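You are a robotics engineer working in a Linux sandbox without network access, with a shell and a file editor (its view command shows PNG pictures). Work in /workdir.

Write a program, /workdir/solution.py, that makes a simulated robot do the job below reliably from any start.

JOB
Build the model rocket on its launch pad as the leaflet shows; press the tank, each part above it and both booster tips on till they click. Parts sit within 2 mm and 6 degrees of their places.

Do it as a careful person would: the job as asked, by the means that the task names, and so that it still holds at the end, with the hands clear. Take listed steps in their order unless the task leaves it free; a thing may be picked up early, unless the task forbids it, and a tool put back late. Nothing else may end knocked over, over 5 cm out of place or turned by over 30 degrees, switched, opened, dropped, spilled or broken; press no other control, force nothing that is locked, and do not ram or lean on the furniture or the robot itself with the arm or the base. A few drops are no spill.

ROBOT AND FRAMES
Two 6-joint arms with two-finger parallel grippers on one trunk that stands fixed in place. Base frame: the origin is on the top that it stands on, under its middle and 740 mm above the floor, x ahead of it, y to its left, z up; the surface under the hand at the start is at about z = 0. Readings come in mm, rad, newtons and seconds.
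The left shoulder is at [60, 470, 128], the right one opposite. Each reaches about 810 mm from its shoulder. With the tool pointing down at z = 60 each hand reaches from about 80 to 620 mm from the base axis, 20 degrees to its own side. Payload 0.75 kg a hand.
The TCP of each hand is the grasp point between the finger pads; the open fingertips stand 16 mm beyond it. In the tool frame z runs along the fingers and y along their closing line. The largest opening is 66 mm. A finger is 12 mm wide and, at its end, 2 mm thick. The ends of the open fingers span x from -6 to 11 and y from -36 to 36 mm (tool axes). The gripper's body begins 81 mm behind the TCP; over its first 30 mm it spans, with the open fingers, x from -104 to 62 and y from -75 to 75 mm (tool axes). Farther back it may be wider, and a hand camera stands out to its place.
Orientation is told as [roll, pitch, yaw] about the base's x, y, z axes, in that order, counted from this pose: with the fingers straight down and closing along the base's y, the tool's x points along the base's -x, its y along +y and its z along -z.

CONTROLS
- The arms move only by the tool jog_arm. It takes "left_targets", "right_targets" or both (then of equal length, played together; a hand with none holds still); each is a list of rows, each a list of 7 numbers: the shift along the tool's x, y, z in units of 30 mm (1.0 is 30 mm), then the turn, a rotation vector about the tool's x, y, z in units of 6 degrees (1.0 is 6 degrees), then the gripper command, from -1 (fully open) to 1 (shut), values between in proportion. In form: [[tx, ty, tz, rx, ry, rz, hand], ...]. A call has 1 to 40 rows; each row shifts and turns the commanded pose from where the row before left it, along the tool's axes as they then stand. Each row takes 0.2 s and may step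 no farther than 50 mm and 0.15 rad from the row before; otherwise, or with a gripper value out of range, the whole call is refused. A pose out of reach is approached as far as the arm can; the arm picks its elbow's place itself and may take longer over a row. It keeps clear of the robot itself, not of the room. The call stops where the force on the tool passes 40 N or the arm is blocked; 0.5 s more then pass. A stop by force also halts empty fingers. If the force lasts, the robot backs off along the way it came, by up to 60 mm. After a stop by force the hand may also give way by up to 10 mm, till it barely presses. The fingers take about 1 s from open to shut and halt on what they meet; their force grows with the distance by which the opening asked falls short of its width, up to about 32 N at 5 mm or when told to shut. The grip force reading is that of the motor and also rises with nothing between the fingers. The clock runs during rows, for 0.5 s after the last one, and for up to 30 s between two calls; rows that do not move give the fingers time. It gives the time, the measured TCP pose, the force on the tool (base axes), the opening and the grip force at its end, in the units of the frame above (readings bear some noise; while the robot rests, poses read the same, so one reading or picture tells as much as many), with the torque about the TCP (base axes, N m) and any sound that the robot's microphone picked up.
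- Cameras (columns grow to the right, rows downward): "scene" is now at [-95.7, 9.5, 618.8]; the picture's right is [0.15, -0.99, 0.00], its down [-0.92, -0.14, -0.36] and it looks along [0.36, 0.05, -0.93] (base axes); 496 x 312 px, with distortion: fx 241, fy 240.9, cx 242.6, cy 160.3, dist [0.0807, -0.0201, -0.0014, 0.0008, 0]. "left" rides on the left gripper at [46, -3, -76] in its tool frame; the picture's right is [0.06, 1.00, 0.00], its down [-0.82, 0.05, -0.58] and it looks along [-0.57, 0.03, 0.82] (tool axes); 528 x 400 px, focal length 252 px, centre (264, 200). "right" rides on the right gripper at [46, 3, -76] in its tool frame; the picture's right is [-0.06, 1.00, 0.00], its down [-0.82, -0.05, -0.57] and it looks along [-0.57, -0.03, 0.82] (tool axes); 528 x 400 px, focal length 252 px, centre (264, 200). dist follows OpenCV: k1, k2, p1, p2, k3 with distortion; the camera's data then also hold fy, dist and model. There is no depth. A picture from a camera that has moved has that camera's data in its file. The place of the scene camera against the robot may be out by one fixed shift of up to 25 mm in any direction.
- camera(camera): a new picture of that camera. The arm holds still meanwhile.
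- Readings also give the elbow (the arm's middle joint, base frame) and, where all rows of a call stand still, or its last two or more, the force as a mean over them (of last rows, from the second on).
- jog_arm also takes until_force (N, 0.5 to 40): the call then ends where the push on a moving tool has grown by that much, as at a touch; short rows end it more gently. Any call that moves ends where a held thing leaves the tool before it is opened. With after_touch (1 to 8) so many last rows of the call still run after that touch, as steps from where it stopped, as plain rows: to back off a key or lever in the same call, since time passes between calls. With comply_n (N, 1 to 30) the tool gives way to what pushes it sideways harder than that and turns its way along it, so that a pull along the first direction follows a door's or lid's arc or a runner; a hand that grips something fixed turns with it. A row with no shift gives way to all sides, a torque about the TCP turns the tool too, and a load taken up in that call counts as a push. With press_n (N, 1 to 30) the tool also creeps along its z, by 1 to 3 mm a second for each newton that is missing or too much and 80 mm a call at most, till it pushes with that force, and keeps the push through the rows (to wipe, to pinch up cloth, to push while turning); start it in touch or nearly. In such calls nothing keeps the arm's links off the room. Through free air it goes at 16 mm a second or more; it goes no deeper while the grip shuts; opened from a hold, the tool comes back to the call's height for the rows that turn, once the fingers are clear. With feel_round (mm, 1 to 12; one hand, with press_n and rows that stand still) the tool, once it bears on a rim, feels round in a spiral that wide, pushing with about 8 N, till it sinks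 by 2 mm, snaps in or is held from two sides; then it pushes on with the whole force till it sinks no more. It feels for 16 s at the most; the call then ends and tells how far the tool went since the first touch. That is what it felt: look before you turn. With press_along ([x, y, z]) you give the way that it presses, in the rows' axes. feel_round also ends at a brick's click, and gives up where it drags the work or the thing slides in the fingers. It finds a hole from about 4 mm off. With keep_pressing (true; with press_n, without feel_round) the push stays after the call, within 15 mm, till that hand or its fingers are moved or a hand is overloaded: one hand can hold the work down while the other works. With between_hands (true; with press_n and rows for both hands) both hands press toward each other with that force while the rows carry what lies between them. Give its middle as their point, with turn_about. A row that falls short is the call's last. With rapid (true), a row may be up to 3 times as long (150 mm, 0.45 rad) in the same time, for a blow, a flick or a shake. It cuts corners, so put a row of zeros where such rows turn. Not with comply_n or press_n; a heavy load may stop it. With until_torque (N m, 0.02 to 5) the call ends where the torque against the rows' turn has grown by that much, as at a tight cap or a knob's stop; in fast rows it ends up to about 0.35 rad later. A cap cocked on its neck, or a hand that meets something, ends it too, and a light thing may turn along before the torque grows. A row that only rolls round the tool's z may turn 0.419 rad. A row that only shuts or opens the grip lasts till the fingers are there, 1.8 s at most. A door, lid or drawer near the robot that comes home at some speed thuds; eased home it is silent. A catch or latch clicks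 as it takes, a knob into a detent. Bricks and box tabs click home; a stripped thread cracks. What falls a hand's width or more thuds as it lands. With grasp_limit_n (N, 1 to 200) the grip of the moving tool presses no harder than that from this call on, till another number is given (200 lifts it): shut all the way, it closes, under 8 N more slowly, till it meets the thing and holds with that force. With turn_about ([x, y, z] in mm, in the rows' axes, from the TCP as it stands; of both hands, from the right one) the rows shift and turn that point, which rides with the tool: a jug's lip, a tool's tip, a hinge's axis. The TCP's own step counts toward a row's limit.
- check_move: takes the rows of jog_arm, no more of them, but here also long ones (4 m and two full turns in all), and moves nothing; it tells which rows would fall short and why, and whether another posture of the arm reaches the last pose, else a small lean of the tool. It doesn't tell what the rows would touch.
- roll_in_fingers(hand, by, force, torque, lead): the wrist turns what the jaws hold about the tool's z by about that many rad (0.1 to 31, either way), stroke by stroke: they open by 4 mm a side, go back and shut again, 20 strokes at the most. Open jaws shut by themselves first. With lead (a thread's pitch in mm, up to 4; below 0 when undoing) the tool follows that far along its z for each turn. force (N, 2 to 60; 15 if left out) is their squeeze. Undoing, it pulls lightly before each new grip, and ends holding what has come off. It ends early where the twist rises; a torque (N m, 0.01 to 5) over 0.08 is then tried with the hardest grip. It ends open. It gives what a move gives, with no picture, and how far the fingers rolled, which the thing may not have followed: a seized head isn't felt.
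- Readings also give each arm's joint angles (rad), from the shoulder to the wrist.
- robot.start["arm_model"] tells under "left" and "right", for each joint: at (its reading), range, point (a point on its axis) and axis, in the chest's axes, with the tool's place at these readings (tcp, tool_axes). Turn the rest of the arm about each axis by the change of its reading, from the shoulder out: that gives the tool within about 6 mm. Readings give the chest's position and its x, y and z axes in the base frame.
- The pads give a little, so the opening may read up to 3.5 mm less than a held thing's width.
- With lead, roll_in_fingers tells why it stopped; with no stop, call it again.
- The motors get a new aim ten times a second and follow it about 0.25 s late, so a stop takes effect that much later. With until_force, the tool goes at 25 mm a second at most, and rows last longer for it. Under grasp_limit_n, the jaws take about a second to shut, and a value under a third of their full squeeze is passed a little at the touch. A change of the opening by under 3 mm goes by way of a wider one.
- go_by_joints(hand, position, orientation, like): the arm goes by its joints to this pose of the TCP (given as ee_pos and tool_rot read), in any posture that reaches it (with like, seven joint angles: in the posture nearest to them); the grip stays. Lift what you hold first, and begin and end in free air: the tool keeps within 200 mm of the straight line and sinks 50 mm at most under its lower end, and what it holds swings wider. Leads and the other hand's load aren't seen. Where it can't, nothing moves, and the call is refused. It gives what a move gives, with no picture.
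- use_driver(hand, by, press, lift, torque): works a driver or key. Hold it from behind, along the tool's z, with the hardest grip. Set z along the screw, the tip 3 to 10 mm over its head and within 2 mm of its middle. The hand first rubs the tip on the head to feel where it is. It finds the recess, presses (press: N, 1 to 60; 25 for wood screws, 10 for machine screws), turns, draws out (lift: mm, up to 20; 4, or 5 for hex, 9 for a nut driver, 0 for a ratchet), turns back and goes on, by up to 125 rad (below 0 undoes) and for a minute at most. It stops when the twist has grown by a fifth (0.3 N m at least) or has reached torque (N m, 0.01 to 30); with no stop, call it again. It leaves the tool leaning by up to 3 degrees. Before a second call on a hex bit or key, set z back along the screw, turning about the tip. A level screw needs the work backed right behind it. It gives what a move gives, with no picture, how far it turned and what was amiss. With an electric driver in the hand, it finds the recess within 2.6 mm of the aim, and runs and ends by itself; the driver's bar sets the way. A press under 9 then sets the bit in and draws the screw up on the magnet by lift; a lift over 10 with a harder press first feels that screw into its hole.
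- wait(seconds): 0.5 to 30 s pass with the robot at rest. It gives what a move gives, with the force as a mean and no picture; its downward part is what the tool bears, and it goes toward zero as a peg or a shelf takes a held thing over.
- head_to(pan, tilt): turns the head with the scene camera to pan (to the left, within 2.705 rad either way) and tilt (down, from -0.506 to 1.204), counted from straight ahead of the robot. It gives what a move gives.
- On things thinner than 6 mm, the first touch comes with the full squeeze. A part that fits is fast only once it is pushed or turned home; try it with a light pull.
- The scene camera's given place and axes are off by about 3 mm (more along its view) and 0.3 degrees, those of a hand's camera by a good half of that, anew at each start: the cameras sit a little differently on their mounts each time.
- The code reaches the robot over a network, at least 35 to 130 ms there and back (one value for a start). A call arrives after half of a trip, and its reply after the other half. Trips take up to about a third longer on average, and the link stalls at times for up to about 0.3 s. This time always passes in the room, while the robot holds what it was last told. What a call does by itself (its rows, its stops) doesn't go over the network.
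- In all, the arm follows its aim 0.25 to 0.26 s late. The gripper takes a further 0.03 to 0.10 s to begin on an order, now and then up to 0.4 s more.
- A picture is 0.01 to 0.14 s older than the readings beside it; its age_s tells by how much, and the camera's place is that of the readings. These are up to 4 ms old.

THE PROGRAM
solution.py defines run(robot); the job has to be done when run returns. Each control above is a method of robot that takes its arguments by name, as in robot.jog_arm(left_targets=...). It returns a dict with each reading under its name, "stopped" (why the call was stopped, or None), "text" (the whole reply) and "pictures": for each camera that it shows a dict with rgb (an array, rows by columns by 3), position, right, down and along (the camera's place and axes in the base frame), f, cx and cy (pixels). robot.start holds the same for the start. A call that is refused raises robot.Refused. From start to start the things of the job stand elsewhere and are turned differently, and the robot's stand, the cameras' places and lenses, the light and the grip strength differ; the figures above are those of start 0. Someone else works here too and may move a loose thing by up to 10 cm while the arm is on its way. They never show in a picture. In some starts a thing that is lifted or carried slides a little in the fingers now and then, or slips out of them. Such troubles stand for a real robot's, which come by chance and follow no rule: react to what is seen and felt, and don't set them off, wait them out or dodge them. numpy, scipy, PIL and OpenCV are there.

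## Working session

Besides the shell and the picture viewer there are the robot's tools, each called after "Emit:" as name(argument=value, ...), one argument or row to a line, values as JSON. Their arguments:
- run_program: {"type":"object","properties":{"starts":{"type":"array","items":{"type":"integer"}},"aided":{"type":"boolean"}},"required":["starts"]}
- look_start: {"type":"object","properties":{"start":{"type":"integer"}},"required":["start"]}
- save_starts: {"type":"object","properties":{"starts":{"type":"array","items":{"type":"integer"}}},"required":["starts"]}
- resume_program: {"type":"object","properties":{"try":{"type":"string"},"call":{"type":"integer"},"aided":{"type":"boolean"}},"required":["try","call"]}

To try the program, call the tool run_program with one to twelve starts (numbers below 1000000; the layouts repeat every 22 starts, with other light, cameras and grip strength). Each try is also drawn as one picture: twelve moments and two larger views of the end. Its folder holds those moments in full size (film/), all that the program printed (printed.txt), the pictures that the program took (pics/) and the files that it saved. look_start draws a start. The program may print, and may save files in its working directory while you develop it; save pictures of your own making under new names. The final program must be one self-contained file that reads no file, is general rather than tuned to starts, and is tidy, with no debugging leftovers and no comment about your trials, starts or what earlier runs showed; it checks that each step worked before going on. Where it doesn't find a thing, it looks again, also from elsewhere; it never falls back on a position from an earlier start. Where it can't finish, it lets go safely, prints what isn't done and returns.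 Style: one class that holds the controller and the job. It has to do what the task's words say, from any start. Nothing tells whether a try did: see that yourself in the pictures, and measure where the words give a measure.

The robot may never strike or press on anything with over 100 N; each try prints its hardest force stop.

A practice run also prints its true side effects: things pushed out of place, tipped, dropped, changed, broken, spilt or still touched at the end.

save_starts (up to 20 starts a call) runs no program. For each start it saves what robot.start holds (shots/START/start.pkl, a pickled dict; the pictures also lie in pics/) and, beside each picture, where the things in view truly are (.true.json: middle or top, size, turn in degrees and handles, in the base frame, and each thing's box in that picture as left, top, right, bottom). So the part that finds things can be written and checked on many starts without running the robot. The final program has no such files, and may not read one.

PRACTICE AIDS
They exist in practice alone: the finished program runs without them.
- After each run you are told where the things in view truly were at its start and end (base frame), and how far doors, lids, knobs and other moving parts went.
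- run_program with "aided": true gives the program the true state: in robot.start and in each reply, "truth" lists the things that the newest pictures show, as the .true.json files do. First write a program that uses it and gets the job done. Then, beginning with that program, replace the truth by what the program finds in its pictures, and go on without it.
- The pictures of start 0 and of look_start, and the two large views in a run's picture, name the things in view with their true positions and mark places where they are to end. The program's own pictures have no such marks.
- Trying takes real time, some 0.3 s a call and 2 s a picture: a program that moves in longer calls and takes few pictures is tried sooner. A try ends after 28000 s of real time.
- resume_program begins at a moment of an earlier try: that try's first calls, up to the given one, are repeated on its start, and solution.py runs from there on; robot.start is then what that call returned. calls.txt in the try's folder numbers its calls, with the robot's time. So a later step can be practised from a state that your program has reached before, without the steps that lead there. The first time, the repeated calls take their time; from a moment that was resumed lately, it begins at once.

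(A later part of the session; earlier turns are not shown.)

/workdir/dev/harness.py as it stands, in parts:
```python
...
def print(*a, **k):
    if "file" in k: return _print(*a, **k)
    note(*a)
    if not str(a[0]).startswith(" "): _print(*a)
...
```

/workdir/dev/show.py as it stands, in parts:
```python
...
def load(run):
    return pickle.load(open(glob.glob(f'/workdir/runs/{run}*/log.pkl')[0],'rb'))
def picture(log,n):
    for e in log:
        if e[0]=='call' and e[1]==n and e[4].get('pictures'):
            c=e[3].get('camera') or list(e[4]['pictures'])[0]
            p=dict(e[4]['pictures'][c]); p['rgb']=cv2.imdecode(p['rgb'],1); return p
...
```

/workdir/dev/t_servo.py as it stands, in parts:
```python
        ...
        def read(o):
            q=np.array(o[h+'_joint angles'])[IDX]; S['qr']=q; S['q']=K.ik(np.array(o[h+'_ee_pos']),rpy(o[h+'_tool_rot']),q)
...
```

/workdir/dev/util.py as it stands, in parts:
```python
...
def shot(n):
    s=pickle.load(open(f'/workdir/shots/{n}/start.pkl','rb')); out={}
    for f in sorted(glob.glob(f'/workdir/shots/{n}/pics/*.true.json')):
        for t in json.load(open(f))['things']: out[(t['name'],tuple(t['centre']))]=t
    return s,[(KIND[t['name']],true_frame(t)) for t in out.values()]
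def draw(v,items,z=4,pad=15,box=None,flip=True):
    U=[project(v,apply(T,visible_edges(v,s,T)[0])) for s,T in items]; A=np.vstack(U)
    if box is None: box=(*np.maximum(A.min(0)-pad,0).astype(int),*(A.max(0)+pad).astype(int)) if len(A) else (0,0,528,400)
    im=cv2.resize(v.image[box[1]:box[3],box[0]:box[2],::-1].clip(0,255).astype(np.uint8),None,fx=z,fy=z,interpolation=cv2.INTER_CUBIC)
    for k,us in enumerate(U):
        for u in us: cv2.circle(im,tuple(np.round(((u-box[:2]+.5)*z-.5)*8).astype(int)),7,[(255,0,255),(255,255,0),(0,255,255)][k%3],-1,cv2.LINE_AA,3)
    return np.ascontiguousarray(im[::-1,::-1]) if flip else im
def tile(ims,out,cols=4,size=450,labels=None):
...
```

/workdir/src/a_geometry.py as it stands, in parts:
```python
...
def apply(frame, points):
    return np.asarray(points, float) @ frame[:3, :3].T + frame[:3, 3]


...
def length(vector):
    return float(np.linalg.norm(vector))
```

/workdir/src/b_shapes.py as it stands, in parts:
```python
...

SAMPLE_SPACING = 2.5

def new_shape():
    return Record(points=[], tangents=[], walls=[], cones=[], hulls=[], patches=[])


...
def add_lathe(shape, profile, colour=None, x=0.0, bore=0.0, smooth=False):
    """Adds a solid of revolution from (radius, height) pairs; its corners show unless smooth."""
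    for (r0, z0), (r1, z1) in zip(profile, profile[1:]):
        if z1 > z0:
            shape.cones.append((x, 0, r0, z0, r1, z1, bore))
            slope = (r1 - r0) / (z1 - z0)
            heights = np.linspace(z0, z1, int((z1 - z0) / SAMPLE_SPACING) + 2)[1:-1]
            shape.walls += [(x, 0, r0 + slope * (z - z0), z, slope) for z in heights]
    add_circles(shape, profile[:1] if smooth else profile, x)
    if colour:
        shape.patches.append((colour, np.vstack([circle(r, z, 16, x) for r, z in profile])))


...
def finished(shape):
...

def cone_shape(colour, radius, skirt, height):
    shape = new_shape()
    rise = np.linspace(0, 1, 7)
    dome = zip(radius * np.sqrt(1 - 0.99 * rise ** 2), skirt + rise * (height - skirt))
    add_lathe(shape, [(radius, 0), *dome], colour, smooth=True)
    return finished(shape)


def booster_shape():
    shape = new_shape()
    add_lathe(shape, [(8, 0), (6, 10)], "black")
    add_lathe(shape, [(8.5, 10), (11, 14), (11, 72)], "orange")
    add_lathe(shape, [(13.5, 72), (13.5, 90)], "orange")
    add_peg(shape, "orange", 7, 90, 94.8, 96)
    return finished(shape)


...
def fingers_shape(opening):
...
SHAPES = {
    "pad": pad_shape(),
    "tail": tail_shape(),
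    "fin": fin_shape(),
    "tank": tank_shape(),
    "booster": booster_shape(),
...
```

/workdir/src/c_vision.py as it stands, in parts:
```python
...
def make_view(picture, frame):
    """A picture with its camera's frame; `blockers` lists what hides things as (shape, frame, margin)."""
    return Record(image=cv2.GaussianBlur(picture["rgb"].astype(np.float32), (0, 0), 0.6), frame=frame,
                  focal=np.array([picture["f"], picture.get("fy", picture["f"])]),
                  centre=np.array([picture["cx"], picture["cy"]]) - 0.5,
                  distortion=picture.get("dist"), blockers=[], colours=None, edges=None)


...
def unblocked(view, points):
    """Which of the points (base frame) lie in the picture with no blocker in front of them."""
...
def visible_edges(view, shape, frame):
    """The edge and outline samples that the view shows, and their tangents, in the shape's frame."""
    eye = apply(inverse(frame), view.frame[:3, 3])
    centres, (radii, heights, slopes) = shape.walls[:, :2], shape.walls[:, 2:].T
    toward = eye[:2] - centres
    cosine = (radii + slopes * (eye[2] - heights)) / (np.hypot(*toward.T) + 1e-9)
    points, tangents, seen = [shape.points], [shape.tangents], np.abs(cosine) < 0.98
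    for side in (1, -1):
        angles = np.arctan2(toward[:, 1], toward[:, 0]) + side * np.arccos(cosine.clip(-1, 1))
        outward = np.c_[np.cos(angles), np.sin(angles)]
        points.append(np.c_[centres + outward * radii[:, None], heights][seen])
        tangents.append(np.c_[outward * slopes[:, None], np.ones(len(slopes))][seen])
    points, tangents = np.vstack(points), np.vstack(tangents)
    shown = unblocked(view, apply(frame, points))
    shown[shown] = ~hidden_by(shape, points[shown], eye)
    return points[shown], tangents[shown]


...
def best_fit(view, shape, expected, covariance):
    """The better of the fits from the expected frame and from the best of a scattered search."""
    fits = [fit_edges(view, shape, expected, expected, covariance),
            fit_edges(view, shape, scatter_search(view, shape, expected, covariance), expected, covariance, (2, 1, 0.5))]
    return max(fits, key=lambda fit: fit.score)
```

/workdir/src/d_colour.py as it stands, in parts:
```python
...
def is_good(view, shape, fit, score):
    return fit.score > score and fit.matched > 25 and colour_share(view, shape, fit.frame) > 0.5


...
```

Emit:
run_program(
  starts=[0,1,2,3],
)

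```text
start 0: the program ran to its end; ended at 440 s after 268 calls; force stops 0; side effects: none; picture: runs/011_start0/film.png
truly, at the start (base frame, mm): launch pad middle [139.0, -16.0, 18.0], turned -91.0 degrees; tail section middle [155.0, -255.0, 36.0], turned -50.0 degrees; fin middle [77.0, 248.0, 32.0], turned -1.0 degrees; fin middle [76.0, 202.0, 32.0], turned -1.0 degrees; fin middle [76.0, 156.0, 32.0], turned -1.0 degrees; fin middle [75.0, 110.0, 32.0], turned -1.0 degrees; booster middle [252.0, 135.0, 48.0], turned 26.0 degrees; booster middle [-43.0, 296.0, 48.0], turned -6.0 degrees; fuel tank middle [27.0, -206.0, 34.0], turned -91.0 degrees; booster tip middle [317.0, 248.0, 15.0], turned -132.0 degrees; booster tip middle [318.0, 155.0, 15.0], turned -142.0 degrees; stage adapter middle [305.0, -47.0, 16.0], turned -56.0 degrees; upper stage middle [243.0, -130.0, 25.0], turned 90.0 degrees; nose cone middle [167.0, -378.0, 24.0], turned 14.0 degrees; leaflet middle [489.0, 84.0, 133.0], turned -91.0 degrees; booster stand middle [244.0, 245.0, 18.0], turned -90.0 degrees
truly, at the end (base frame, mm): launch pad middle [138.0, -15.0, 18.0], turned -91.0 degrees; tail section middle [139.0, -15.0, 52.0], turned -91.0 degrees; fin middle [109.0, -45.0, 49.0], turned -135.0 degrees; fin middle [109.0, 15.0, 49.0], turned 135.0 degrees; booster middle [139.0, -56.0, 78.0], turned -10.0 degrees; booster middle [139.0, 25.0, 78.0], turned 20.0 degrees; fuel tank middle [139.0, -15.0, 110.0], turned 89.0 degrees; booster tip middle [317.0, 248.0, 15.0], turned -132.0 degrees; booster tip middle [318.0, 155.0, 15.0], turned -142.0 degrees; stage adapter middle [305.0, -47.0, 16.0], turned -56.0 degrees; upper stage middle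 [243.0, -130.0, 25.0], turned 90.0 degrees; nose cone middle [167.0, -378.0, 24.0], turned 14.0 degrees; booster stand middle [244.0, 245.0, 18.0], turned -90.0 degrees; fin rack middle [74.0, 190.0, 8.0], turned -92.0 degrees; leaflet middle [489.0, 84.0, 133.0], turned -91.0 degrees
^^^^^^
  File "solution.py", line 1220, in pick
    raise RuntimeError(f"the {thing.kind} is not to be seen")
RuntimeError: the tip is not to be seen

start 1: the program ran to its end; ended at 339 s after 233 calls; force stops 0; side effects: rk fin1 is still touched; picture: runs/011_start1/film.png
truly, at the start (base frame, mm): launch pad middle [156.0, 17.0, 18.0], turned -93.0 degrees; tail section middle [15.0, -143.0, 36.0], turned 9.0 degrees; fin middle [140.0, 329.0, 32.0], turned 2.0 degrees; fin middle [141.0, 283.0, 32.0], turned 2.0 degrees; fin middle [143.0, 237.0, 32.0], turned 2.0 degrees; fin middle [144.0, 191.0, 32.0], turned 2.0 degrees; booster middle [306.0, -47.0, 48.0], turned 129.0 degrees; booster middle [319.0, 42.0, 48.0], turned -60.0 degrees; fuel tank middle [155.0, -143.0, 34.0], turned 51.0 degrees; booster tip middle [248.0, 129.0, 15.0], turned -23.0 degrees; booster tip middle [8.0, 199.0, 15.0], turned 144.0 degrees; stage adapter middle [22.0, -290.0, 16.0], turned 90.0 degrees; upper stage middle [270.0, -221.0, 25.0], turned 9.0 degrees; nose cone middle [144.0, -311.0, 24.0], turned -69.0 degrees; leaflet middle [487.0, 3.0, 133.0], turned -84.0 degrees; booster stand middle [244.0, 295.0, 18.0], turned -90.0 degrees
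truly, at the end (base frame, mm): launch pad middle [156.0, 17.0, 18.0], turned -92.0 degrees; tail section middle [156.0, 17.0, 52.0], turned 89.0 degrees; fin middle [126.0, -12.0, 49.0], turned -136.0 degrees; fin middle [185.0, -14.0, 110.0], turned -46.0 degrees; fin middle [184.0, -14.0, 49.0], turned -48.0 degrees; fin middle [144.0, 193.0, 32.0], turned 2.0 degrees; booster middle [319.0, 42.0, 48.0], turned -60.0 degrees; fuel tank middle [155.0, -143.0, 34.0], turned 51.0 degrees; booster tip middle [248.0, 129.0, 15.0], turned -23.0 degrees; booster tip middle [8.0, 199.0, 15.0], turned 144.0 degrees; stage adapter middle [22.0, -290.0, 16.0], turned 90.0 degrees; upper stage middle [270.0, -221.0, 25.0], turned 9.0 degrees; nose cone middle [144.0, -311.0, 24.0], turned -69.0 degrees; leaflet middle [487.0, 3.0, 133.0], turned -84.0 degrees; fin rack middle [140.0, 262.0, 8.0], turned -88.0 degrees; booster stand middle [244.0, 295.0, 18.0], turned -90.0 degrees
^^^^^^^^^^^^^^^^^
  File "solution.py", line 1287, in place
    raise RuntimeError(f"the {kind} does not go on")
RuntimeError: the fin does not go on

start 2: the program ran to its end; ended at 464 s after 270 calls; force stops 0; side effects: none; picture: runs/011_start2/film.png
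truly, at the start (base frame, mm): launch pad middle [174.0, -51.0, 18.0], turned -96.0 degrees; tail section middle [313.0, -161.0, 36.0], turned -151.0 degrees; fin middle [103.0, 220.0, 32.0], turned 1.0 degrees; fin middle [104.0, 174.0, 32.0], turned 1.0 degrees; fin middle [105.0, 128.0, 32.0], turned 1.0 degrees; fin middle [106.0, 82.0, 32.0], turned 1.0 degrees; booster middle [3.0, 189.0, 48.0], turned 84.0 degrees; booster middle [288.0, 99.0, 48.0], turned 73.0 degrees; fuel tank middle [161.0, -220.0, 34.0], turned -65.0 degrees; booster tip middle [176.0, 199.0, 15.0], turned 76.0 degrees; booster tip middle [158.0, 362.0, 15.0], turned -159.0 degrees; stage adapter middle [307.0, -244.0, 16.0], turned -173.0 degrees; upper stage middle [313.0, -57.0, 25.0], turned 0.0 degrees; nose cone middle [271.0, -381.0, 24.0], turned 174.0 degrees; leaflet middle [469.0, 26.0, 133.0], turned -92.0 degrees; booster stand middle [244.0, 245.0, 18.0], turned -90.0 degrees
truly, at the end (base frame, mm): launch pad middle [174.0, -51.0, 18.0], turned -96.0 degrees; tail section middle [174.0, -51.0, 52.0], turned -97.0 degrees; fin middle [148.0, -18.0, 49.0], turned 128.0 degrees; fin middle [140.0, -77.0, 49.0], turned -142.0 degrees; booster middle [179.0, -11.0, 78.0], turned -104.0 degrees; booster middle [169.0, -91.0, 78.0], turned 102.0 degrees; fuel tank middle [174.0, -51.0, 110.0], turned -97.0 degrees; booster tip middle [176.0, 199.0, 15.0], turned 76.0 degrees; booster tip middle [158.0, 362.0, 15.0], turned -159.0 degrees; stage adapter middle [307.0, -244.0, 16.0], turned -173.0 degrees; upper stage middle [313.0, -57.0, 25.0], turned 0.0 degrees; nose cone middle [271.0, -381.0, 24.0], turned 174.0 degrees; booster stand middle [244.0, 245.0, 18.0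], turned -90.0 degrees; fin rack middle [103.0, 150.0, 8.0], turned -89.0 degrees
^^^^^^
  File "solution.py", line 1220, in pick
    raise RuntimeError(f"the {thing.kind} is not to be seen")
RuntimeError: the tip is not to be seen

start 3: the program ran to its end; ended at 431 s after 245 calls; force stops 0; side effects: none; picture: runs/011_start3/film.png
truly, at the start (base frame, mm): launch pad middle [136.0, 3.0, 18.0], turned -90.0 degrees; tail section middle [31.0, -194.0, 36.0], turned -108.0 degrees; fin middle [161.0, 312.0, 32.0], turned -2.0 degrees; fin middle [159.0, 266.0, 32.0], turned -2.0 degrees; fin middle [158.0, 220.0, 32.0], turned -2.0 degrees; fin middle [156.0, 174.0, 32.0], turned -2.0 degrees; booster middle [59.0, 159.0, 48.0], turned 90.0 degrees; booster middle [255.0, -21.0, 48.0], turned -71.0 degrees; fuel tank middle [197.0, -342.0, 34.0], turned 118.0 degrees; booster tip middle [315.0, 211.0, 15.0], turned 104.0 degrees; booster tip middle [316.0, 44.0, 15.0], turned -7.0 degrees; stage adapter middle [244.0, -189.0, 16.0], turned 143.0 degrees; upper stage middle [297.0, -337.0, 25.0], turned -32.0 degrees; nose cone middle [7.0, -264.0, 24.0], turned 92.0 degrees; leaflet middle [506.0, -12.0, 133.0], turned -91.0 degrees; booster stand middle [244.0, 245.0, 18.0], turned -90.0 degrees
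truly, at the end (base frame, mm): launch pad middle [136.0, 3.0, 18.0], turned -90.0 degrees; tail section middle [136.0, 3.0, 52.0], turned -90.0 degrees; fin middle [165.0, -27.0, 49.0], turned -45.0 degrees; fin middle [165.0, 33.0, 49.0], turned 45.0 degrees; fin middle [106.0, 33.0, 49.0], turned 135.0 degrees; fin middle [106.0, -27.0, 49.0], turned -135.0 degrees; booster middle [135.0, 43.0, 78.0], turned 92.0 degrees; booster middle [136.0, -38.0, 78.0], turned -91.0 degrees; fuel tank middle [136.0, 3.0, 110.0], turned -90.0 degrees; booster tip middle [315.0, 211.0, 15.0], turned 104.0 degrees; booster tip middle [316.0, 44.0, 15.0], turned -7.0 degrees; stage adapter middle [244.0, -189.0, 16.0], turned 143.0 degrees; upper stage middle [297.0, -337.0, 25.0], turned -32.0 degrees; nose cone middle [7.0, -264.0, 24.0], turned 92.0 degrees; booster stand middle [244.0, 245.0, 18.0], turned -90.0 degrees; leaflet middle [506.0, -12.0, 133.0], turned -91.0 degrees
^^^^^^
  File "solution.py", line 1220, in pick
    raise RuntimeError(f"the {thing.kind} is not to be seen")
RuntimeError: the tip is not to be seen
```

```bash
cd /workdir/runs; for s in 0 2 3; do awk '/step 5/,/step 6/' 011_start$s/trace.txt | grep -E "ins|click|!|refit" | cut -c1-170; done; awk '/step 6/,0' 011_start3/trace.txt | grep -v settle | grep '^\[' | cut -c1-190; grep -E "locate . pad|====" 011_start1/trace.txt | cut -c1-190 | head -24
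```

```text
[181 t307]   refit tail [ 0.1  0.1  0.   0.1 -0.1 -0.2] 0.85/171/1.00
[184 t311]   refit tail None 0.89/69/0.00
[188 t316]   ins tank 0 [-0.5  0.1 16. ] [ 0.1  0.2 -0.1] [-0.2, 2.8, 0.8] False
[189 t317]   ins tank 0 [ 0.9  1.2 13.5] [ 0.2 -0.2  0.1] [-1.1, -0.6, 1.7] False
[190 t318]   ins tank 0 [ 0.   0.  11.5] [-0.1  0.1  0. ] [1.2, 5.7, 2.0] False
[191 t319]   ins tank 0 [ 0.  -0.5 11.1] [-0.2  0.1  0. ] [0.7, 5.8, 1.2] False
[192 t320]   ins tank 0 [ 0.3 -0.5  8.5] [-0.1  0.1  0. ] [1.8, 5.8, 1.8] False
[193 t321]   ins tank 0 [ 0.  -0.4  1. ] [ 0.3  0.1 -0.1] [0.4, 4.7, 4.9] False
[194 t322]   ins tank 8 [ 0.1 -0.6  0.4] [ 0.3  0.1 -0.1] [2.0, 8.6, 7.3] False
[195 t323]   ins tank 13 [ 0.2 -0.6  0.4] [ 0.3 -0.1 -0.1] [1.7, 3.9, 10.2] False
[196 t324]   ins tank 18 [ 0.2 -0.6  0.3] [ 0.3 -0.1 -0.1] [-0.1, -3.1, 12.2] False
[197 t325]   ins tank 23 [ 0.2 -0.6  0.3] [ 0.3 -0.1 -0.1] [1.0, 7.5, 21.7] False
[198 t326]   ins tank 28 [ 0.2 -0.3  0.1] [ 0.4 -0.1 -0.1] [2.2, 8.8, 24.8] False
[199 t327]   ins tank 33 [ 0.3 -0.1 -0. ] [ 0.5 -0.1 -0.1] [1.2, 4.9, 27.7] False
[199 t327]   ins tank 33 [ 0.3 -0.1 -0. ] [ 0.5 -0.1 -0.1] [1.2, 4.9, 27.7] False
[200 t328]   ins tank 0 [ 0.1 -0.2  0.2] [ 0.6 -0.1 -0. ] [1.4, 6.3, 3.2] False
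[204 t332]   refit tank [ 0.  -0.   0.5 -0.5  0.  -0.2] 0.65/266/0.77
[178 t310]   refit tail [ 0.1 -0.1  0.2 -0.   0.1  0. ] 0.86/182/1.00
[181 t313]   refit tail None 0.86/62/0.00
[186 t319]   ins tank 0 [-1.  -0.5 15.7] [-0.1  0.5  0.1] [-3.8, -7.8, -2.0] False
[187 t320]   ins tank 0 [ 1.2  0.3 14.1] [-0.   0.  -0.1] [0.9, -0.8, 2.2] False
[188 t321]   ins tank 0 [ 1.5  0.5 12.8] [ 0.1 -0.1 -0.2] [3.3, 8.7, 0.7] False
[189 t322]   ins tank 0 [ 1.   0.1 12.6] [-0.  -0.1 -0.2] [3.9, 10.2, -0.8] False
[190 t323]   ins tank 0 [ 0.6 -0.4 10.6] [-0.  -0.1 -0.1] [4.4, 12.9, -0.8] False
[191 t324]   ins tank 0 [-0.5  0.1  9.7] [0.1 0.  0.4] [1.8, 2.4, 1.7] False
[192 t325]   ins tank 0 [-0.6  0.1  8.9] [ 0.1  0.  -0. ] [0.7, 2.0, 3.0] False
[193 t326]   ins tank 0 [-0.5 -0.   2.9] [ 0.1  0.  -0.1] [1.9, 2.1, 3.4] False
[194 t327]   ins tank 8 [-0.5 -0.9  1.8] [-0.1  0.1 -0.1] [-1.6, -3.0, 0.5] False
[195 t328]   ins tank 13 [-0.2 -0.5  0.6] [-0.1 -0.  -0. ] [1.5, 3.4, 5.9] False
[196 t329]   ins tank 18 [-0.2 -0.5  0.5] [-0.1 -0.  -0. ] [0.3, -3.4, 8.6] False
[197 t330]   ins tank 23 [-0.2 -0.5  0.5] [-0.1 -0.  -0. ] [1.3, 6.9, 17.0] False
[198 t331]   ins tank 28 [-0.3 -0.5  0.3] [-0.1 -0.  -0. ] [1.3, 5.7, 19.9] False
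[199 t332]   ins tank 33 [-0.2 -0.6  0.3] [-0.1 -0.2 -0. ] [1.2, 2.9, 24.7] False
[199 t332]   ins tank 33 [-0.2 -0.6  0.3] [-0.1 -0.2 -0. ] [1.2, 2.9, 24.7] False
[200 t333]   ins tank 0 [ 0.  -0.7  0.6] [-0.2 -0.3 -0. ] [0.2, 2.3, -0.9] False
[204 t337]   refit tank [ 0.2 -0.   0.7  0.5 -0.1 -0.2] 0.64/264/0.75
[163 t296]   refit tail [-0.   0.2  0.1 -0.  -0.  -0.1] 0.86/151/1.00
[166 t300]   refit tail None 0.90/61/0.00
[167 t302]   ins tank 0 [-0.1  0.6 14.7] [-0.   0.2  0.2] [0.6, 1.6, 3.7] False
[168 t302]   ins tank 0 [ 0.  -0.6 12.4] [-0.   0.   0.1] [3.2, 15.0, 0.3] False
[169 t304]   ins tank 0 [-0.4 -0.1 11.5] [ 0.2 -0.2  0. ] [0.9, -1.3, 0.1] False
[170 t305]   ins tank 0 [-0.6 -0.5  7.9] [-0.3 -0.1  0.1] [-2.8, -13.2, -4.0] False
[171 t306]   ins tank 0 [-0.6  0.1  7.9] [-0.2  0.  -0.1] [0.9, 9.4, 0.7] False
[172 t307]   ins tank 8 [-0.6 -0.9  5.4] [-0.4  0.1 -0.1] [0.3, -0.4, 3.6] False
[173 t308]   ins tank 13 [-0.4 -1.1  1.9] [-0.7  0.1 -0.1] [0.7, 2.2, 3.9] False
[174 t309]   ins tank 18 [-0.2 -0.3  0.4] [-0.7  0.1 -0.1] [-0.3, -1.7, 6.6] False
[175 t310]   ins tank 23 [-0.2 -0.3  0.3] [-0.7  0.1 -0.1] [-1.0, -0.4, 10.8] False
[176 t311]   ins tank 28 [-0.3 -0.6  0.1] [-0.7  0.2 -0.1] [0.5, 0.2, 14.8] False
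[177 t312]   ins tank 33 [-0.3 -0.7  0. ] [-0.7  0.2 -0.1] [0.3, 6.9, 23.1] False
[177 t312]   ins tank 33 [-0.3 -0.7  0. ] [-0.7  0.2 -0.1] [0.3, 6.9, 23.1] False
[178 t313]   ins tank 0 [-0.3 -0.8  0.1] [-0.7  0.1 -0.1] [-1.2, -6.2, -5.0] False
[182 t318]   refit tank [-0.2  0.1  0.2 -0.5  0.1 -0. ] 0.66/267/0.75
[182 t318] ==== step 6 booster cpu 56
[182 t318] plan booster left cost 1.4 at [ 57. 161.   0.] lean 0 6.6s
[185 t335]   locate l booster True [ 62.4 157.6  -0.2  -0.    0.   -0.5] moved 6.2 inn [ 5.1 -3.3 -2.  -0.   0.2 -0.5] 0.82/141/0.79 best 0.82 0.4s
[187 t339]   locate l booster True [ 62.3 157.9  -0.2   0.    0.1  -2.2] moved 0.3 inn [-0.7  0.7 -0.6  0.1  0.3 -1.5] 0.80/120/0.79 best 0.80 0.3s
[193 t348]   grip booster True w 25.5 hold [-1.  -1.1 -0.4] axis [-0.1 -0.2] chg [-0.1 -0.7 -0.4] [-0.3 -0.   0. ] 0.78/104/0.76 0.78/104/0.76
[193 t348]   locate l pad True [137.6   2.2   0.3   0.1   0.1  89.7] moved 0.3 inn [ 0.6  0.9  1.2  0.1  0.  -0.1] 0.75/508/0.98 best 0.75 0.5s
[193 t348]   refit tank [-0.2 -0.4 -0.2 -0.   0.1 -1. ] 0.67/162/0.71
[196 t352]   grip booster True w 25.5 hold [-1.1 -1.1 -0.3] axis [-0.1 -0.2] chg [ 0.  -0.   0.2] [0. 0. 0.] 0.74/99/0.74 0.74/99/0.74
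[196 t352]   locate l pad True [137.4   2.4   0.3   0.1   0.1  89.8] moved 0.2 inn [-0.2 -0.   1.5 -0.5  0.2  0.1] 0.80/321/1.00 best 0.80 0.4s
[196 t352]   refit tank None 0.58/49/0.31
[197 t355]   ins booster 0 [-0.1 -0.1 75.3] [-0.  -0.1  0. ] [2.8, -12.9, 3.4] False
[198 t356]   ins booster 0 [ 0.3 -1.2 72.3] [-0.3  0.1  0.1] [0.6, -10.7, 2.7] False
[199 t357]   ins booster 0 [ 1.   0.9 71.5] [-0.   0.  -0.2] [0.0, -0.7, -1.3] False
[200 t358]   ins booster 0 [ 0.8  0.8 71.1] [ 0.1 -0.2 -0.2] [-0.3, 6.0, 0.0] False
[201 t359]   ins booster 0 [ 0.1 -1.2 69.3] [-0.  -0.   0.2] [-0.9, 2.5, 0.6] False
[202 t360]   ins booster 0 [-1.6  0.3 68.2] [-0.1  0.2 -0.2] [0.9, -12.3, 2.6] False
[203 t361]   ins booster 0 [ 0.1  0.7 68.4] [-0.  -0.  -0.2] [-0.9, 2.3, -0.3] False
[204 t364]   ins booster 0 [-0.4  0.4  2.7] [-0.2  0.  -0.1] [0.5, -1.7, 3.8] False
[205 t365]   ins booster 8 [-1.1  0.3  2.4] [-0.2  0.1 -0. ] [0.1, -1.0, 5.0] False
[205 t365]   ins booster 8 [-1.1  0.3  2.4] [-0.2  0.1 -0. ] [0.1, -1.0, 5.0] False
[206 t366]   ins booster 0 [-0.9 -0.5  2.4] [-0.4  0.1 -0.1] [1.9, -6.9, 1.3] False
[210 t370]   locate l pad True [137.1   2.    0.3   0.1   0.1  89.2] moved 0.5 inn [-0.1 -0.4 -0.5  0.1 -0.2 -0.7] 0.68/574/0.94 0.68/574/0.94 0.68/575/0.94 0.56/473/0.92 0.49/439/0.97 best 
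[210 t370]   refit booster [-1.2 -0.2  2.3  0.2 -0.4  0. ] 0.71/91/0.91
[210 t370] ==== step 7 booster cpu 75
[210 t370] plan booster left cost 0.7 at [257. -20.   0.] lean -10 1.3s
[212 t382]   locate l booster True [256.3 -24.   -0.6  -0.    0.    0.9] moved 4.2 inn [-0.9 -4.2 -3.9 -0.1  0.1  0.2] 0.75/129/0.86 best 0.75 0.4s
[214 t385]   locate l booster True [256.7 -24.4  -0.7  -0.    0.    3. ] moved 0.5 inn [-0.4  0.2 -1.7 -0.1  0.2  1.8] 0.75/126/0.82 best 0.75 0.4s
[220 t394]   grip booster True w 25.4 hold [-0.2 -1.2 -0. ] axis [-10.1  -1.3] chg [-0.2  0.5  1. ] [-1.   0.2  1.1] 0.71/103/0.85 0.71/102/0.85
[220 t394]   locate l pad True [137.4   1.3   1.1   0.1   0.1  89.3] moved 0.2 inn [ 0.8  0.9 -0.8  0.4  0.2  0.1] 0.72/228/0.89 best 0.72 0.2s
[220 t394]   refit tank None 0.68/109/0.31
[224 t399]   grip booster True w 25.4 hold [-0.2 -1.2 -0.1] axis [-10.   -1.2] chg [-0.  -0.1 -0.1] [ 0.1 -0.1 -0.1] 0.68/98/0.67 0.68/99/0.67
[224 t399]   locate l pad True [137.5   1.2   1.1   0.1   0.1  89.2] moved 0.1 inn [-0.5  0.1  0.8  0.4 -0.1 -0.1] 0.72/151/1.00 best 0.72 0.2s
[224 t399]   refit tank [-0.7 -0.2 -0.   0.  -0.1 -1.7] 0.68/56/1.00
[229 t405]   ins booster 0 [ 0.8  2.4 75.9] [ 0.5 -0.2 -0.4] [0.6, -3.1, -4.4] False
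[230 t406]   ins booster 0 [ 0.9  0.2 75.3] [-0.3  0.   0.1] [3.0, -16.1, 4.3] False
[231 t407]   ins booster 0 [ 0.1  1.2 73.1] [0.2 0.2 0.3] [-1.9, 8.8, -2.1] False
[232 t408]   ins booster 0 [-1.3  0.4 71.5] [ 0.3 -0.   0. ] [-0.2, 2.7, 0.7] False
[233 t409]   ins booster 0 [ 1.1 -0.3 71.1] [ 0.1 -0.1  0.1] [0.7, -11.1, 1.1] False
[234 t410]   ins booster 0 [-0.3 -1.1 71.3] [-0.2  0.1 -0.3] [3.0, -16.5, 3.4] False
[235 t411]   ins booster 0 [ 0.1 -0.5 71.1] [-0.3  0.2  0.3] [2.0, -7.2, -0.1] False
[236 t412]   ins booster 0 [ 1.3 -0.  68. ] [-0.  -0.1  0.2] [-0.4, 0.1, 3.1] False
[237 t415]   ins booster 0 [ 1.3 -0.7  4.3] [-0.2 -0.3 -0.4] [0.9, -4.5, 8.4] False
[238 t416]   ins booster 8 [ 1.5 -0.7  4.2] [-0.2 -0.3 -0.5] [1.1, -2.7, 5.3] False
[238 t416]   ins booster 8 [ 1.5 -0.7  4.2] [-0.2 -0.3 -0.5] [1.1, -2.7, 5.3] False
[239 t417]   ins booster 0 [1.3 0.2 4.6] [ 0.  -0.3 -0.7] [1.0, -0.9, 0.6] False
[243 t422]   locate l pad True [137.3   1.5   1.1   0.1   0.1  89.5] moved 0.3 inn [-0.4  0.1  1.1 -0.2  0.1  0.4] 0.59/131/0.98 0.60/131/0.98 0.23/57/0.64 0.33/87/0.96 0.24/71/0.64 best 0.6
[243 t422]   refit booster [ 1.3 -0.1  2.5 -0.1 -1.6  0. ] 0.73/68/0.79
[243 t422] ==== step 8 tip cpu 83
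[243 t422] plan tip left cost 0.5 at [318.  42.   0.] lean 0 1.9s
[245 t431]   locate l tip False [318.   41.9   0.    0.    0.    0. ] moved 0.0 inn None 0.70/20/1.00 0.70/20/1.00 0.70/20/1.00 0.70/20/1.00 0.70/20/1.00  0.6s
[245 t431] Traceback (most recent call last):
[245 t431] errors [-0.9  0.9 -0.8  0.6 -1.9  1.8  0.  -0.2  1.3  1.  -0.5 -0.  -1.4  0.5 -0.4 -0.2 -0.2  0.3] [-0.6 -0.2  0.1  0.2  0.6  0.9  0.  -0.1 -0.6  0.   0.1  0.  -2.5 -1.6  0.4  0.1
[6 t10] ==== step 0 tail cpu 8
[8 t22]   locate r pad True [144.1  22.5  -0.   -0.   -0.1  92.1] moved 29.5 inn [ 0.  -0.  -3.5  0.7 -3.5 -0. ] 0.58/175/1.00 0.67/205/1.00 0.66/202/1.00 0.67/204/1.00 0.65/199/1.00 best 0.
[10 t28]   locate r pad True [147.5  22.5  -0.   -0.   -0.1  90.8] moved 3.4 inn [ 5.8 -0.6  0.5 -0.4 -0.5 -0.3] 0.76/200/1.00 best 0.76 0.3s
[12 t34]   locate r pad True [145.7  22.   -0.   -0.   -0.1  90.7] moved 1.9 inn [-0.9 -0.1  0.1  0.1 -0.5 -0.3] 0.81/225/1.00 best 0.81 0.3s
[22 t55]   locate r pad True [149.7  22.9   0.   -0.1  -0.   89.2] moved 1.6 inn [ 1.9  1.   0.7 -0.7 -0.2  0.3] 0.78/118/1.00 best 0.78 0.2s
[27 t61]   locate r pad True [148.6  23.3   0.   -0.1  -0.   89.1] moved 1.1 inn [-0.2 -0.7  0.2 -0.2  0.   0. ] 0.72/46/1.00 best 0.72 0.1s
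[42 t76]   locate r pad True [148.2  22.6   0.   -0.1  -0.1  89. ] moved 0.9 inn [-0.4 -0.3  0.3  0.4 -0.3 -0.1] 0.80/414/1.00 best 0.80 0.4s
[42 t76] ==== step 1 fin cpu 17
[45 t90]   locate l pad True [151.7  21.3   0.1  -0.1  -0.1  88.6] moved 3.8 inn [10.7 -3.5 -4.6  0.9 -1.3 -1. ] 0.76/456/1.00 best 0.76 0.4s
[47 t94]   locate l pad True [154.4  19.7   0.1  -0.1  -0.1  88.3] moved 3.2 inn [ 0.4 -0.7  2.5  0.2  0.2 -0.4] 0.79/449/0.99 best 0.79 0.5s
[49 t100]   locate l pad True [155.2  19.2   0.1  -0.1  -0.2  88.3] moved 0.9 inn [ 1.3 -0.4 -1.1  0.5 -0.4  0. ] 0.81/457/1.00 best 0.81 0.4s
[59 t121]   locate l pad True [155.5  18.5   0.2  -0.1  -0.2  88.3] moved 0.6 inn [ 0.6  1.7  0.6  0.7 -0.6  0.1] 0.80/229/1.00 best 0.80 0.2s
[63 t125]   locate l pad True [155.6  18.5   0.2  -0.1  -0.3  88.3] moved 0.1 inn [ 0.2  0.  -0.   0.3 -0.3 -0.2] 0.81/210/1.00 best 0.81 0.3s
[76 t142]   locate l pad True [156.   18.8   0.2  -0.1  -0.3  87.3] moved 0.5 inn [ 0.3  0.3  0.1 -0.1  0.  -1.2] 0.83/333/1.00 best 0.83 0.7s
[76 t142] ==== step 2 fin cpu 30
[86 t164]   locate l pad True [157.2  18.5   0.2  -0.1  -0.3  87.1] moved 0.3 inn [-0.1 -0.2  0.7  0.1  0.1 -0.1] 0.78/279/0.99 best 0.78 0.2s
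[91 t169]   locate l pad True [157.3  18.5   0.2  -0.1  -0.3  87.1] moved 0.1 inn [ 0.3 -0.   0.1  0.1  0.   0. ] 0.77/254/0.98 best 0.77 0.2s
[106 t186]   locate l pad True [157.6  17.6   0.2  -0.2  -0.1  -0.5] moved 0.9 inn [0.  0.  0.1 0.5 0.1 0. ] 0.63/293/0.98 0.63/295/0.98 0.40/179/0.99 0.63/295/0.98 0.38/162/0.98 best 0.65 3
[106 t186] ==== step 3 fin cpu 40
[117 t207]   locate l pad False [157.9  17.4   0.2  -0.2  -0.1  -0.6] moved 0.0 inn None 0.53/197/0.99 0.32/121/1.00 0.26/99/1.00 0.25/92/1.00 0.24/87/1.00  3.4s
[119 t214]   locate l pad False [157.9  17.4   0.2  -0.2  -0.1  -0.6] moved 0.0 inn None 0.52/193/1.00 0.20/77/0.95 0.20/64/1.00 0.25/113/0.91 0.24/66/1.00  3.2s
[121 t220]   locate l pad True [158.3  16.5   0.3  -0.1   0.  -90.6] moved 1.0 inn [ 0.  -0.   0.4  0.2 -0.4 -0. ] 0.53/194/1.00 0.53/193/1.00 0.36/135/1.00 0.28/102/1.00 0.28/111/1.00 best 
[124 t228]   locate l pad True [158.4  17.1   0.3  -0.    0.  -90.7] moved 0.6 inn [-0.4  1.4  0.1  0.5 -0.3 -0.1] 0.66/227/1.00 best 0.66 0.4s
[138 t243]   locate l pad True [158.2  16.8   0.3  -0.    0.  -90.7] moved 0.4 inn [-0.1 -0.2 -0.1  0.2 -0.1 -0.1] 0.65/227/1.00 best 0.65 0.3s
```

```bash
cd /workdir/dev; python - <<'E'
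from show import *
log=load('011_start0')
for e in log:
    if e[0]=='call' and e[1]==199: print(e[4].keys()); print(e[4]['text'])
import collections,re
c=collections.Counter()
for run in ('011_start0','011_start2','011_start3','009_start2'):
    for e in load(run):
        if e[0]=='call':
            for l in e[4]['text'].split('\n'): c[re.sub(r'[-\d.]+','#',l)[:70]]+=1
for k,v in c.items(): print(v,k)
print(json.load(open(glob.glob('/workdir/shots/0/pics/*scene.true.json')[0]))['things'][0])
E
python show.py 011_start3 182 187 193 210 224 245 011_start1:106 011_start0:268 011_start2:270 -z
```

```text
dict_keys(['stopped', 'text', 'time', 'left_ee_pos', 'left_tool_rot', 'left_wrist_force', 'left_ft_torque', 'left_grip_width', 'left_gripper_force', 'left_joint angles', 'left_elbow', 'right_ee_pos', 'right_tool_rot', 'right_wrist_force', 'right_ft_torque', 'right_grip_width', 'right_gripper_force', 'right_joint angles', 'right_elbow', "right joints allow a turn about the tool's z of", 'chest position', 'chest axes', 'head pan, tilt', 'pictures'])
time: 326.6
left_ee_pos: [301.6, 462.2, 247.3]
left_tool_rot: [-0.04, -0.043, 0.0]
left_wrist_force: [1.0, -0.8, 0.3]
left_ft_torque: [-0.04, 0.07, 0.08]
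left_grip_width: 65.7
left_gripper_force: 0.1
left_joint angles: [-0.002, -0.415, 0.0, 1.918, 0.042, 1.593, -0.002]
left_elbow: [-6.3, 471.3, 427.2]
right_ee_pos: [142.2, -19.2, 119.7]
right_tool_rot: [-0.007, 0.007, -0.037]
right_wrist_force: [1.2, 4.9, 27.7]
right_ft_torque: [-0.05, 0.14, 0.05]
right_grip_width: 51.0
right_gripper_force: 32.3
right_joint angles: [1.388, 0.382, 0.0, 1.408, 0.007, 1.361, 1.422]
right_elbow: [90.8, -304.4, 385.6]
right joints allow a turn about the tool's z of: [1.571, -4.363]
chest position: [-0.1, 0.0, 127.9]
chest axes: [[1.0, 0.0, 0.0001], [0.0, 1.0, 0.0], [-0.0001, 0.0, 1.0]]
head pan, tilt: [0.0, 1.201]
755 time: #
755 left_ee_pos: [#, #, #]
755 left_tool_rot: [#, #, #]
755 left_wrist_force: [#, #, #]
755 left_ft_torque: [#, #, #]
755 left_grip_width: #
755 left_gripper_force: #
755 left_joint angles: [#, #, #, #, #, #, #]
755 left_elbow: [#, #, #]
755 right_ee_pos: [#, #, #]
755 right_tool_rot: [#, #, #]
755 right_wrist_force: [#, #, #]
755 right_ft_torque: [#, #, #]
755 right_grip_width: #
755 right_gripper_force: #
755 right_joint angles: [#, #, #, #, #, #, #]
755 right_elbow: [#, #, #]
755 chest position: [#, #, #]
755 chest axes: [[#, #, #], [#, #, #], [#, #, #]]
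755 head pan, tilt: [#, #]
479 left joints allow a turn about the tool's z of: [#, #]
264 right joints allow a turn about the tool's z of: [#, #]
174 taken
85 left_mean force: [#, #, #]
85 right_mean force: [#, #, #]
3 heard: snap
2 right hand out of reach, approached as far as the arm can: row # (row 
{'name': 'launch pad', 'centre': [139.0, -16.0, 18.0], 'size': [144.0, 144.0, 35.0], 'yaw': -91.0, 'tilt': 0, 'foot_top_z': [0.0, 35.0], 'box': [234, 140, 288, 192]}
```

View /workdir/pics/show.png

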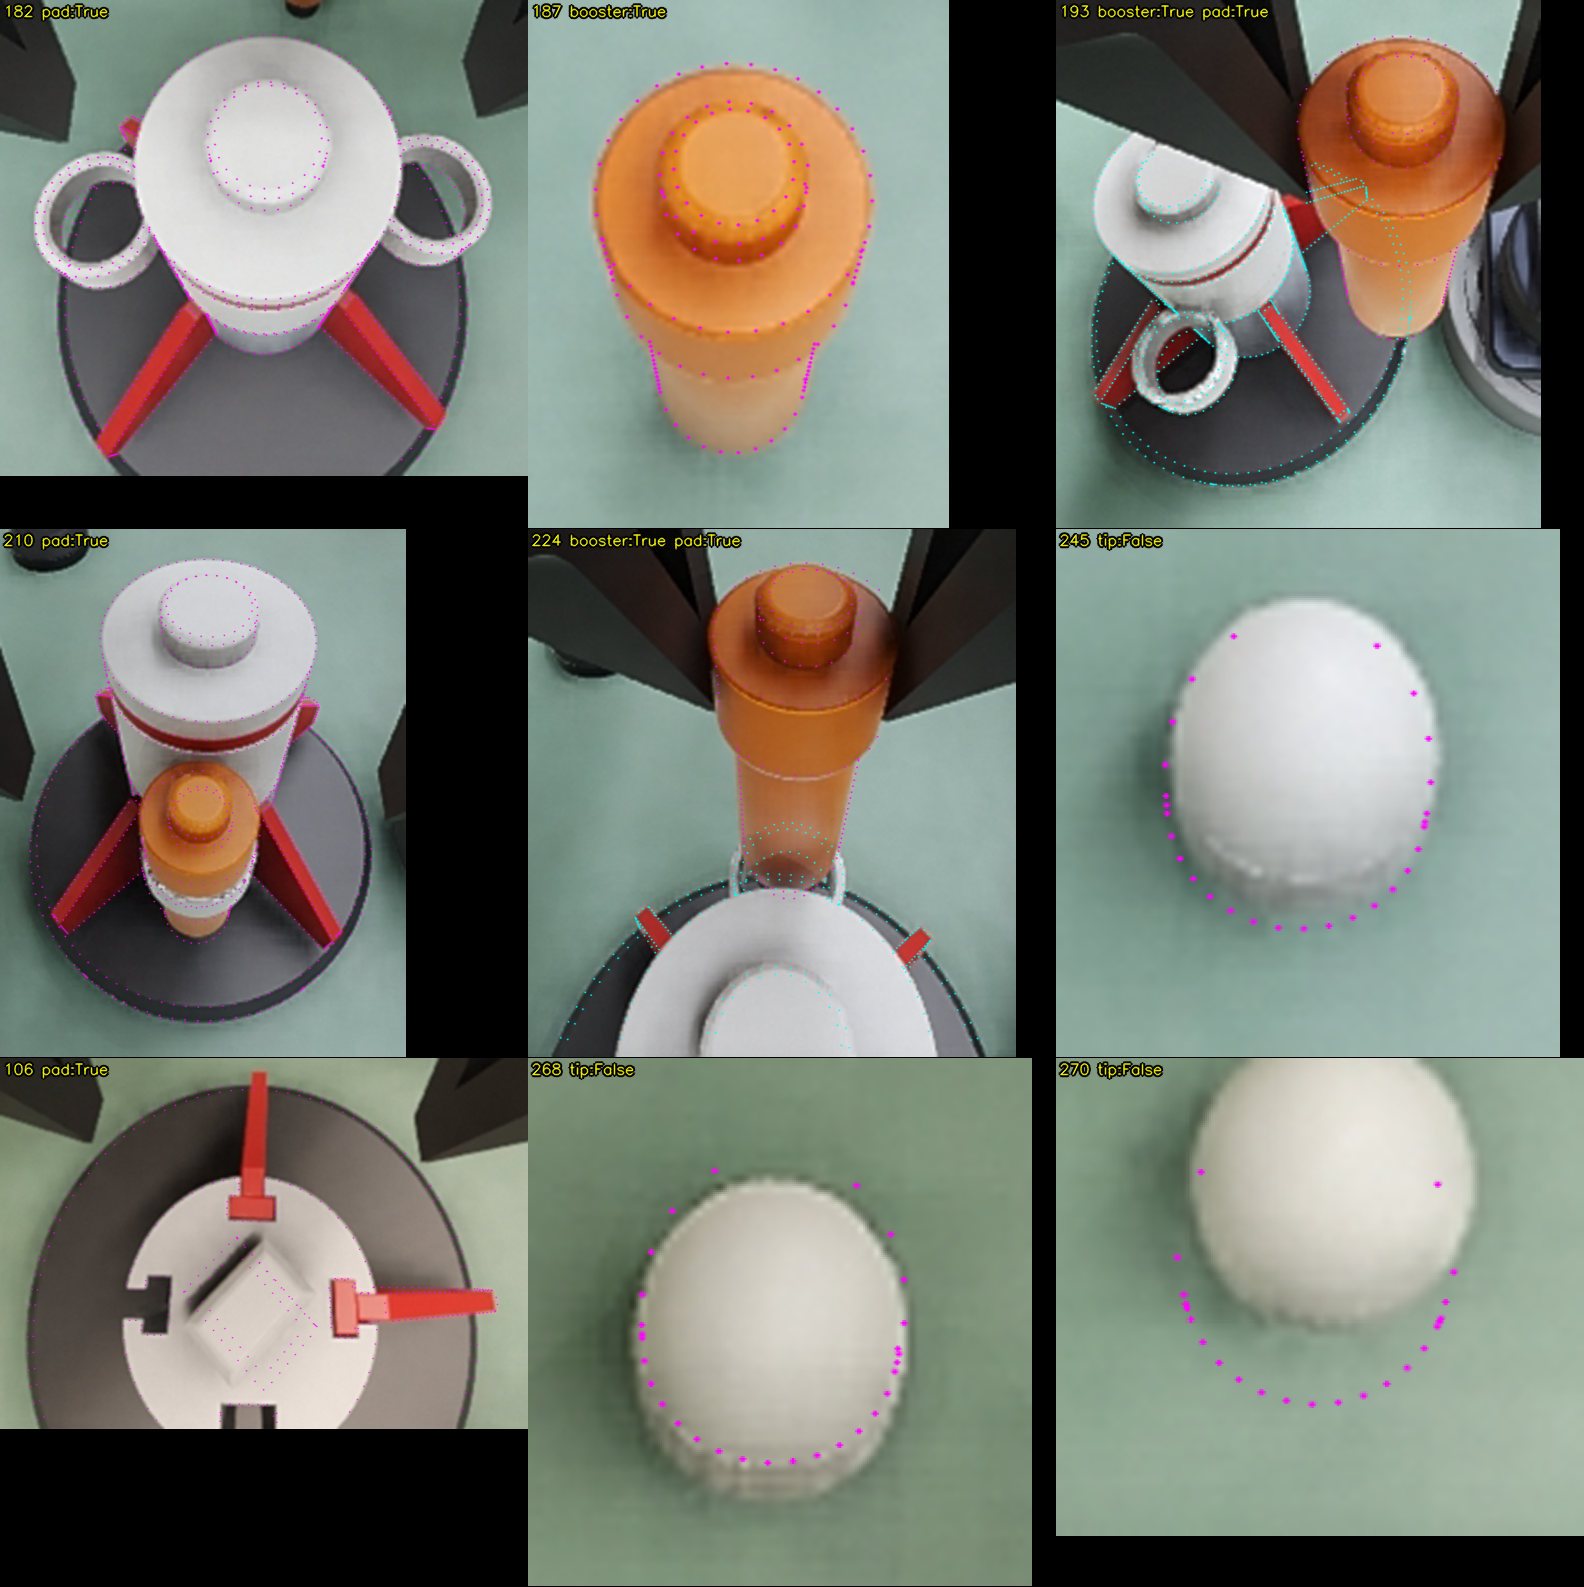

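```bash
cd /workdir; python - <<'E'
p='src/b_shapes.py'; s=open(p).read()
a=s.index("def cone_shape"); b=s.index("def booster_shape")
s=s[:a]+'''def cone_shape(colour, radius, skirt, height, power=0.5):
    """A dome on a short skirt; its outline is sampled finely, as views from above need that."""
    shape = new_shape()
    rise = np.linspace(0, 0.999, 240)
    radii, heights = radius * (1 - rise ** 2) ** power, skirt + rise * (height - skirt)
    add_lathe(shape, [(radius, 0), *zip(radii[::34], heights[::34])], colour, smooth=True)
    shape.walls = [wall for wall in shape.walls if wall[3] < skirt]
    shape.walls += [(0, 0, *wall) for wall in zip(radii, heights, np.gradient(radii, heights))]
    return finished(shape)


'''+s[b:]
s=s.replace("SAMPLE_SPACING = 2.5","SAMPLE_SPACING = 2.4")
s=s.replace("heights = np.linspace(z0, z1, int((z1 - z0) / SAMPLE_SPACING) + 2)[1:-1]","heights = np.arange(z0 + 0.5, z1, 0.8)")
open(p,'w').write(s)
p='src/c_vision.py'; s=open(p).read()
a=s.index("    points, tangents, seen = [shape.points]"); b=s.index("    points, tangents = np.vstack(points), np.vstack(tangents)")
s=s[:a]+'''    points, tangents, seen = [shape.points], [shape.tangents], np.abs(cosine) < 1
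    for side in (1, -1) if seen.any() else ():
        angles = np.arctan2(toward[seen, 1], toward[seen, 0]) + side * np.arccos(cosine[seen])
        outward = np.c_[np.cos(angles), np.sin(angles)]
        outline = np.c_[centres[seen] + outward * radii[seen, None], heights[seen]]
        walked = np.cumsum(np.linalg.norm(np.diff(outline, axis=0, prepend=outline[:1]), axis=1))
        spaced = np.unique(walked // SAMPLE_SPACING, return_index=True)[1]
        along = np.cross(np.c_[outward, -slopes[seen]], eye - outline)[spaced]
        points.append(outline[spaced])
        tangents.append(along / np.linalg.norm(along, axis=1, keepdims=True))
'''+s[b:]
open(p,'w').write(s)
E
cd dev; cat > gather.py <<'E'
# gather.py: fits of loose things in all hand pictures of some runs, using true start places
from show import *
def gather(runs,kinds,maxd=330):
    out=[]
    for run in runs:
        n=int(run.split('start')[1]); log=load(run); s,truth=shot(n%22)
        for e in log:
            if e[0]!='fit' or e[2]!='locate' or not e[3]['ok'] or e[1]<14: continue
            d=e[3]; p=picture(log,e[1]); v=None
            for k,T in truth:
                if k not in kinds: continue
                sh=SHAPES[k]
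                if length(T[:3,3]-d['cam'][:3,3])>maxd: continue
                if v is None:
                    v=make_view(p,d['cam']); v.blockers=[(fingers_shape(d['width']),d['tool'],2)]
                    if d['held']: v.blockers.append((SHAPES[d['held'][0]],d['tool']@d['held'][1],1))
                if unblocked(v,apply(T,sh.corners)).mean()<0.9: continue
                f=best_fit(v,sh,T,np.diag(np.square([6,6,4,.01,.01,.03])))
                if is_good(v,sh,f,0.5): out.append((k,p,d['cam'],v.blockers,f.frame,f.score,run,e[1]))
    return out
if __name__=='__main__':
    g=gather(['011_start0','011_start2','011_start3','011_start1'],['tip','nose','booster','stand','rack','adapter','upper stage','tank'])
    pickle.dump(g,open('/tmp/gather.pkl','wb'))
    import collections; print(collections.Counter(x[0] for x in g))
E
time python gather.py; grep -h -B1 -A1 snap ../runs/011*/trace.txt | head; python - <<'E'
from show import *
for run in ('011_start0','011_start2','011_start3'):
    print([e[1] for e in load(run) if e[0]=='call' and 'snap' in e[4]['text']])
g=pickle.load(open('/tmp/gather.pkl','rb')); ims=[];labs=[]
for kind,n in (('booster',4),('tip',4),('nose',4),('stand',2),('rack',2)):
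    c=[x for x in g if x[0]==kind]
    def side(x):
        r=x[4][:3,3]-x[2][:3,3]; return -np.hypot(*r[:2])/length(r)**2
    c.sort(key=side)
    for x in c[:2*n:2]:
        v=make_view(x[1],x[2]); v.image=x[1]['rgb'].astype(np.float32); ims.append(draw(v,[(SHAPES[kind],x[4])],z=6,pad=8)); labs.append(f'{kind} {x[5]:.2f}')
tile(ims,'/workdir/pics/show.png',4,380,labs)
E
```

```text
Counter({'tip': 33, 'booster': 23, 'upper stage': 11, 'tank': 9, 'adapter': 8, 'stand': 3, 'nose': 1})
[194]
[195]
[174]
real	0m17.172s
user	0m15.974s
sys	0m1.404s
```

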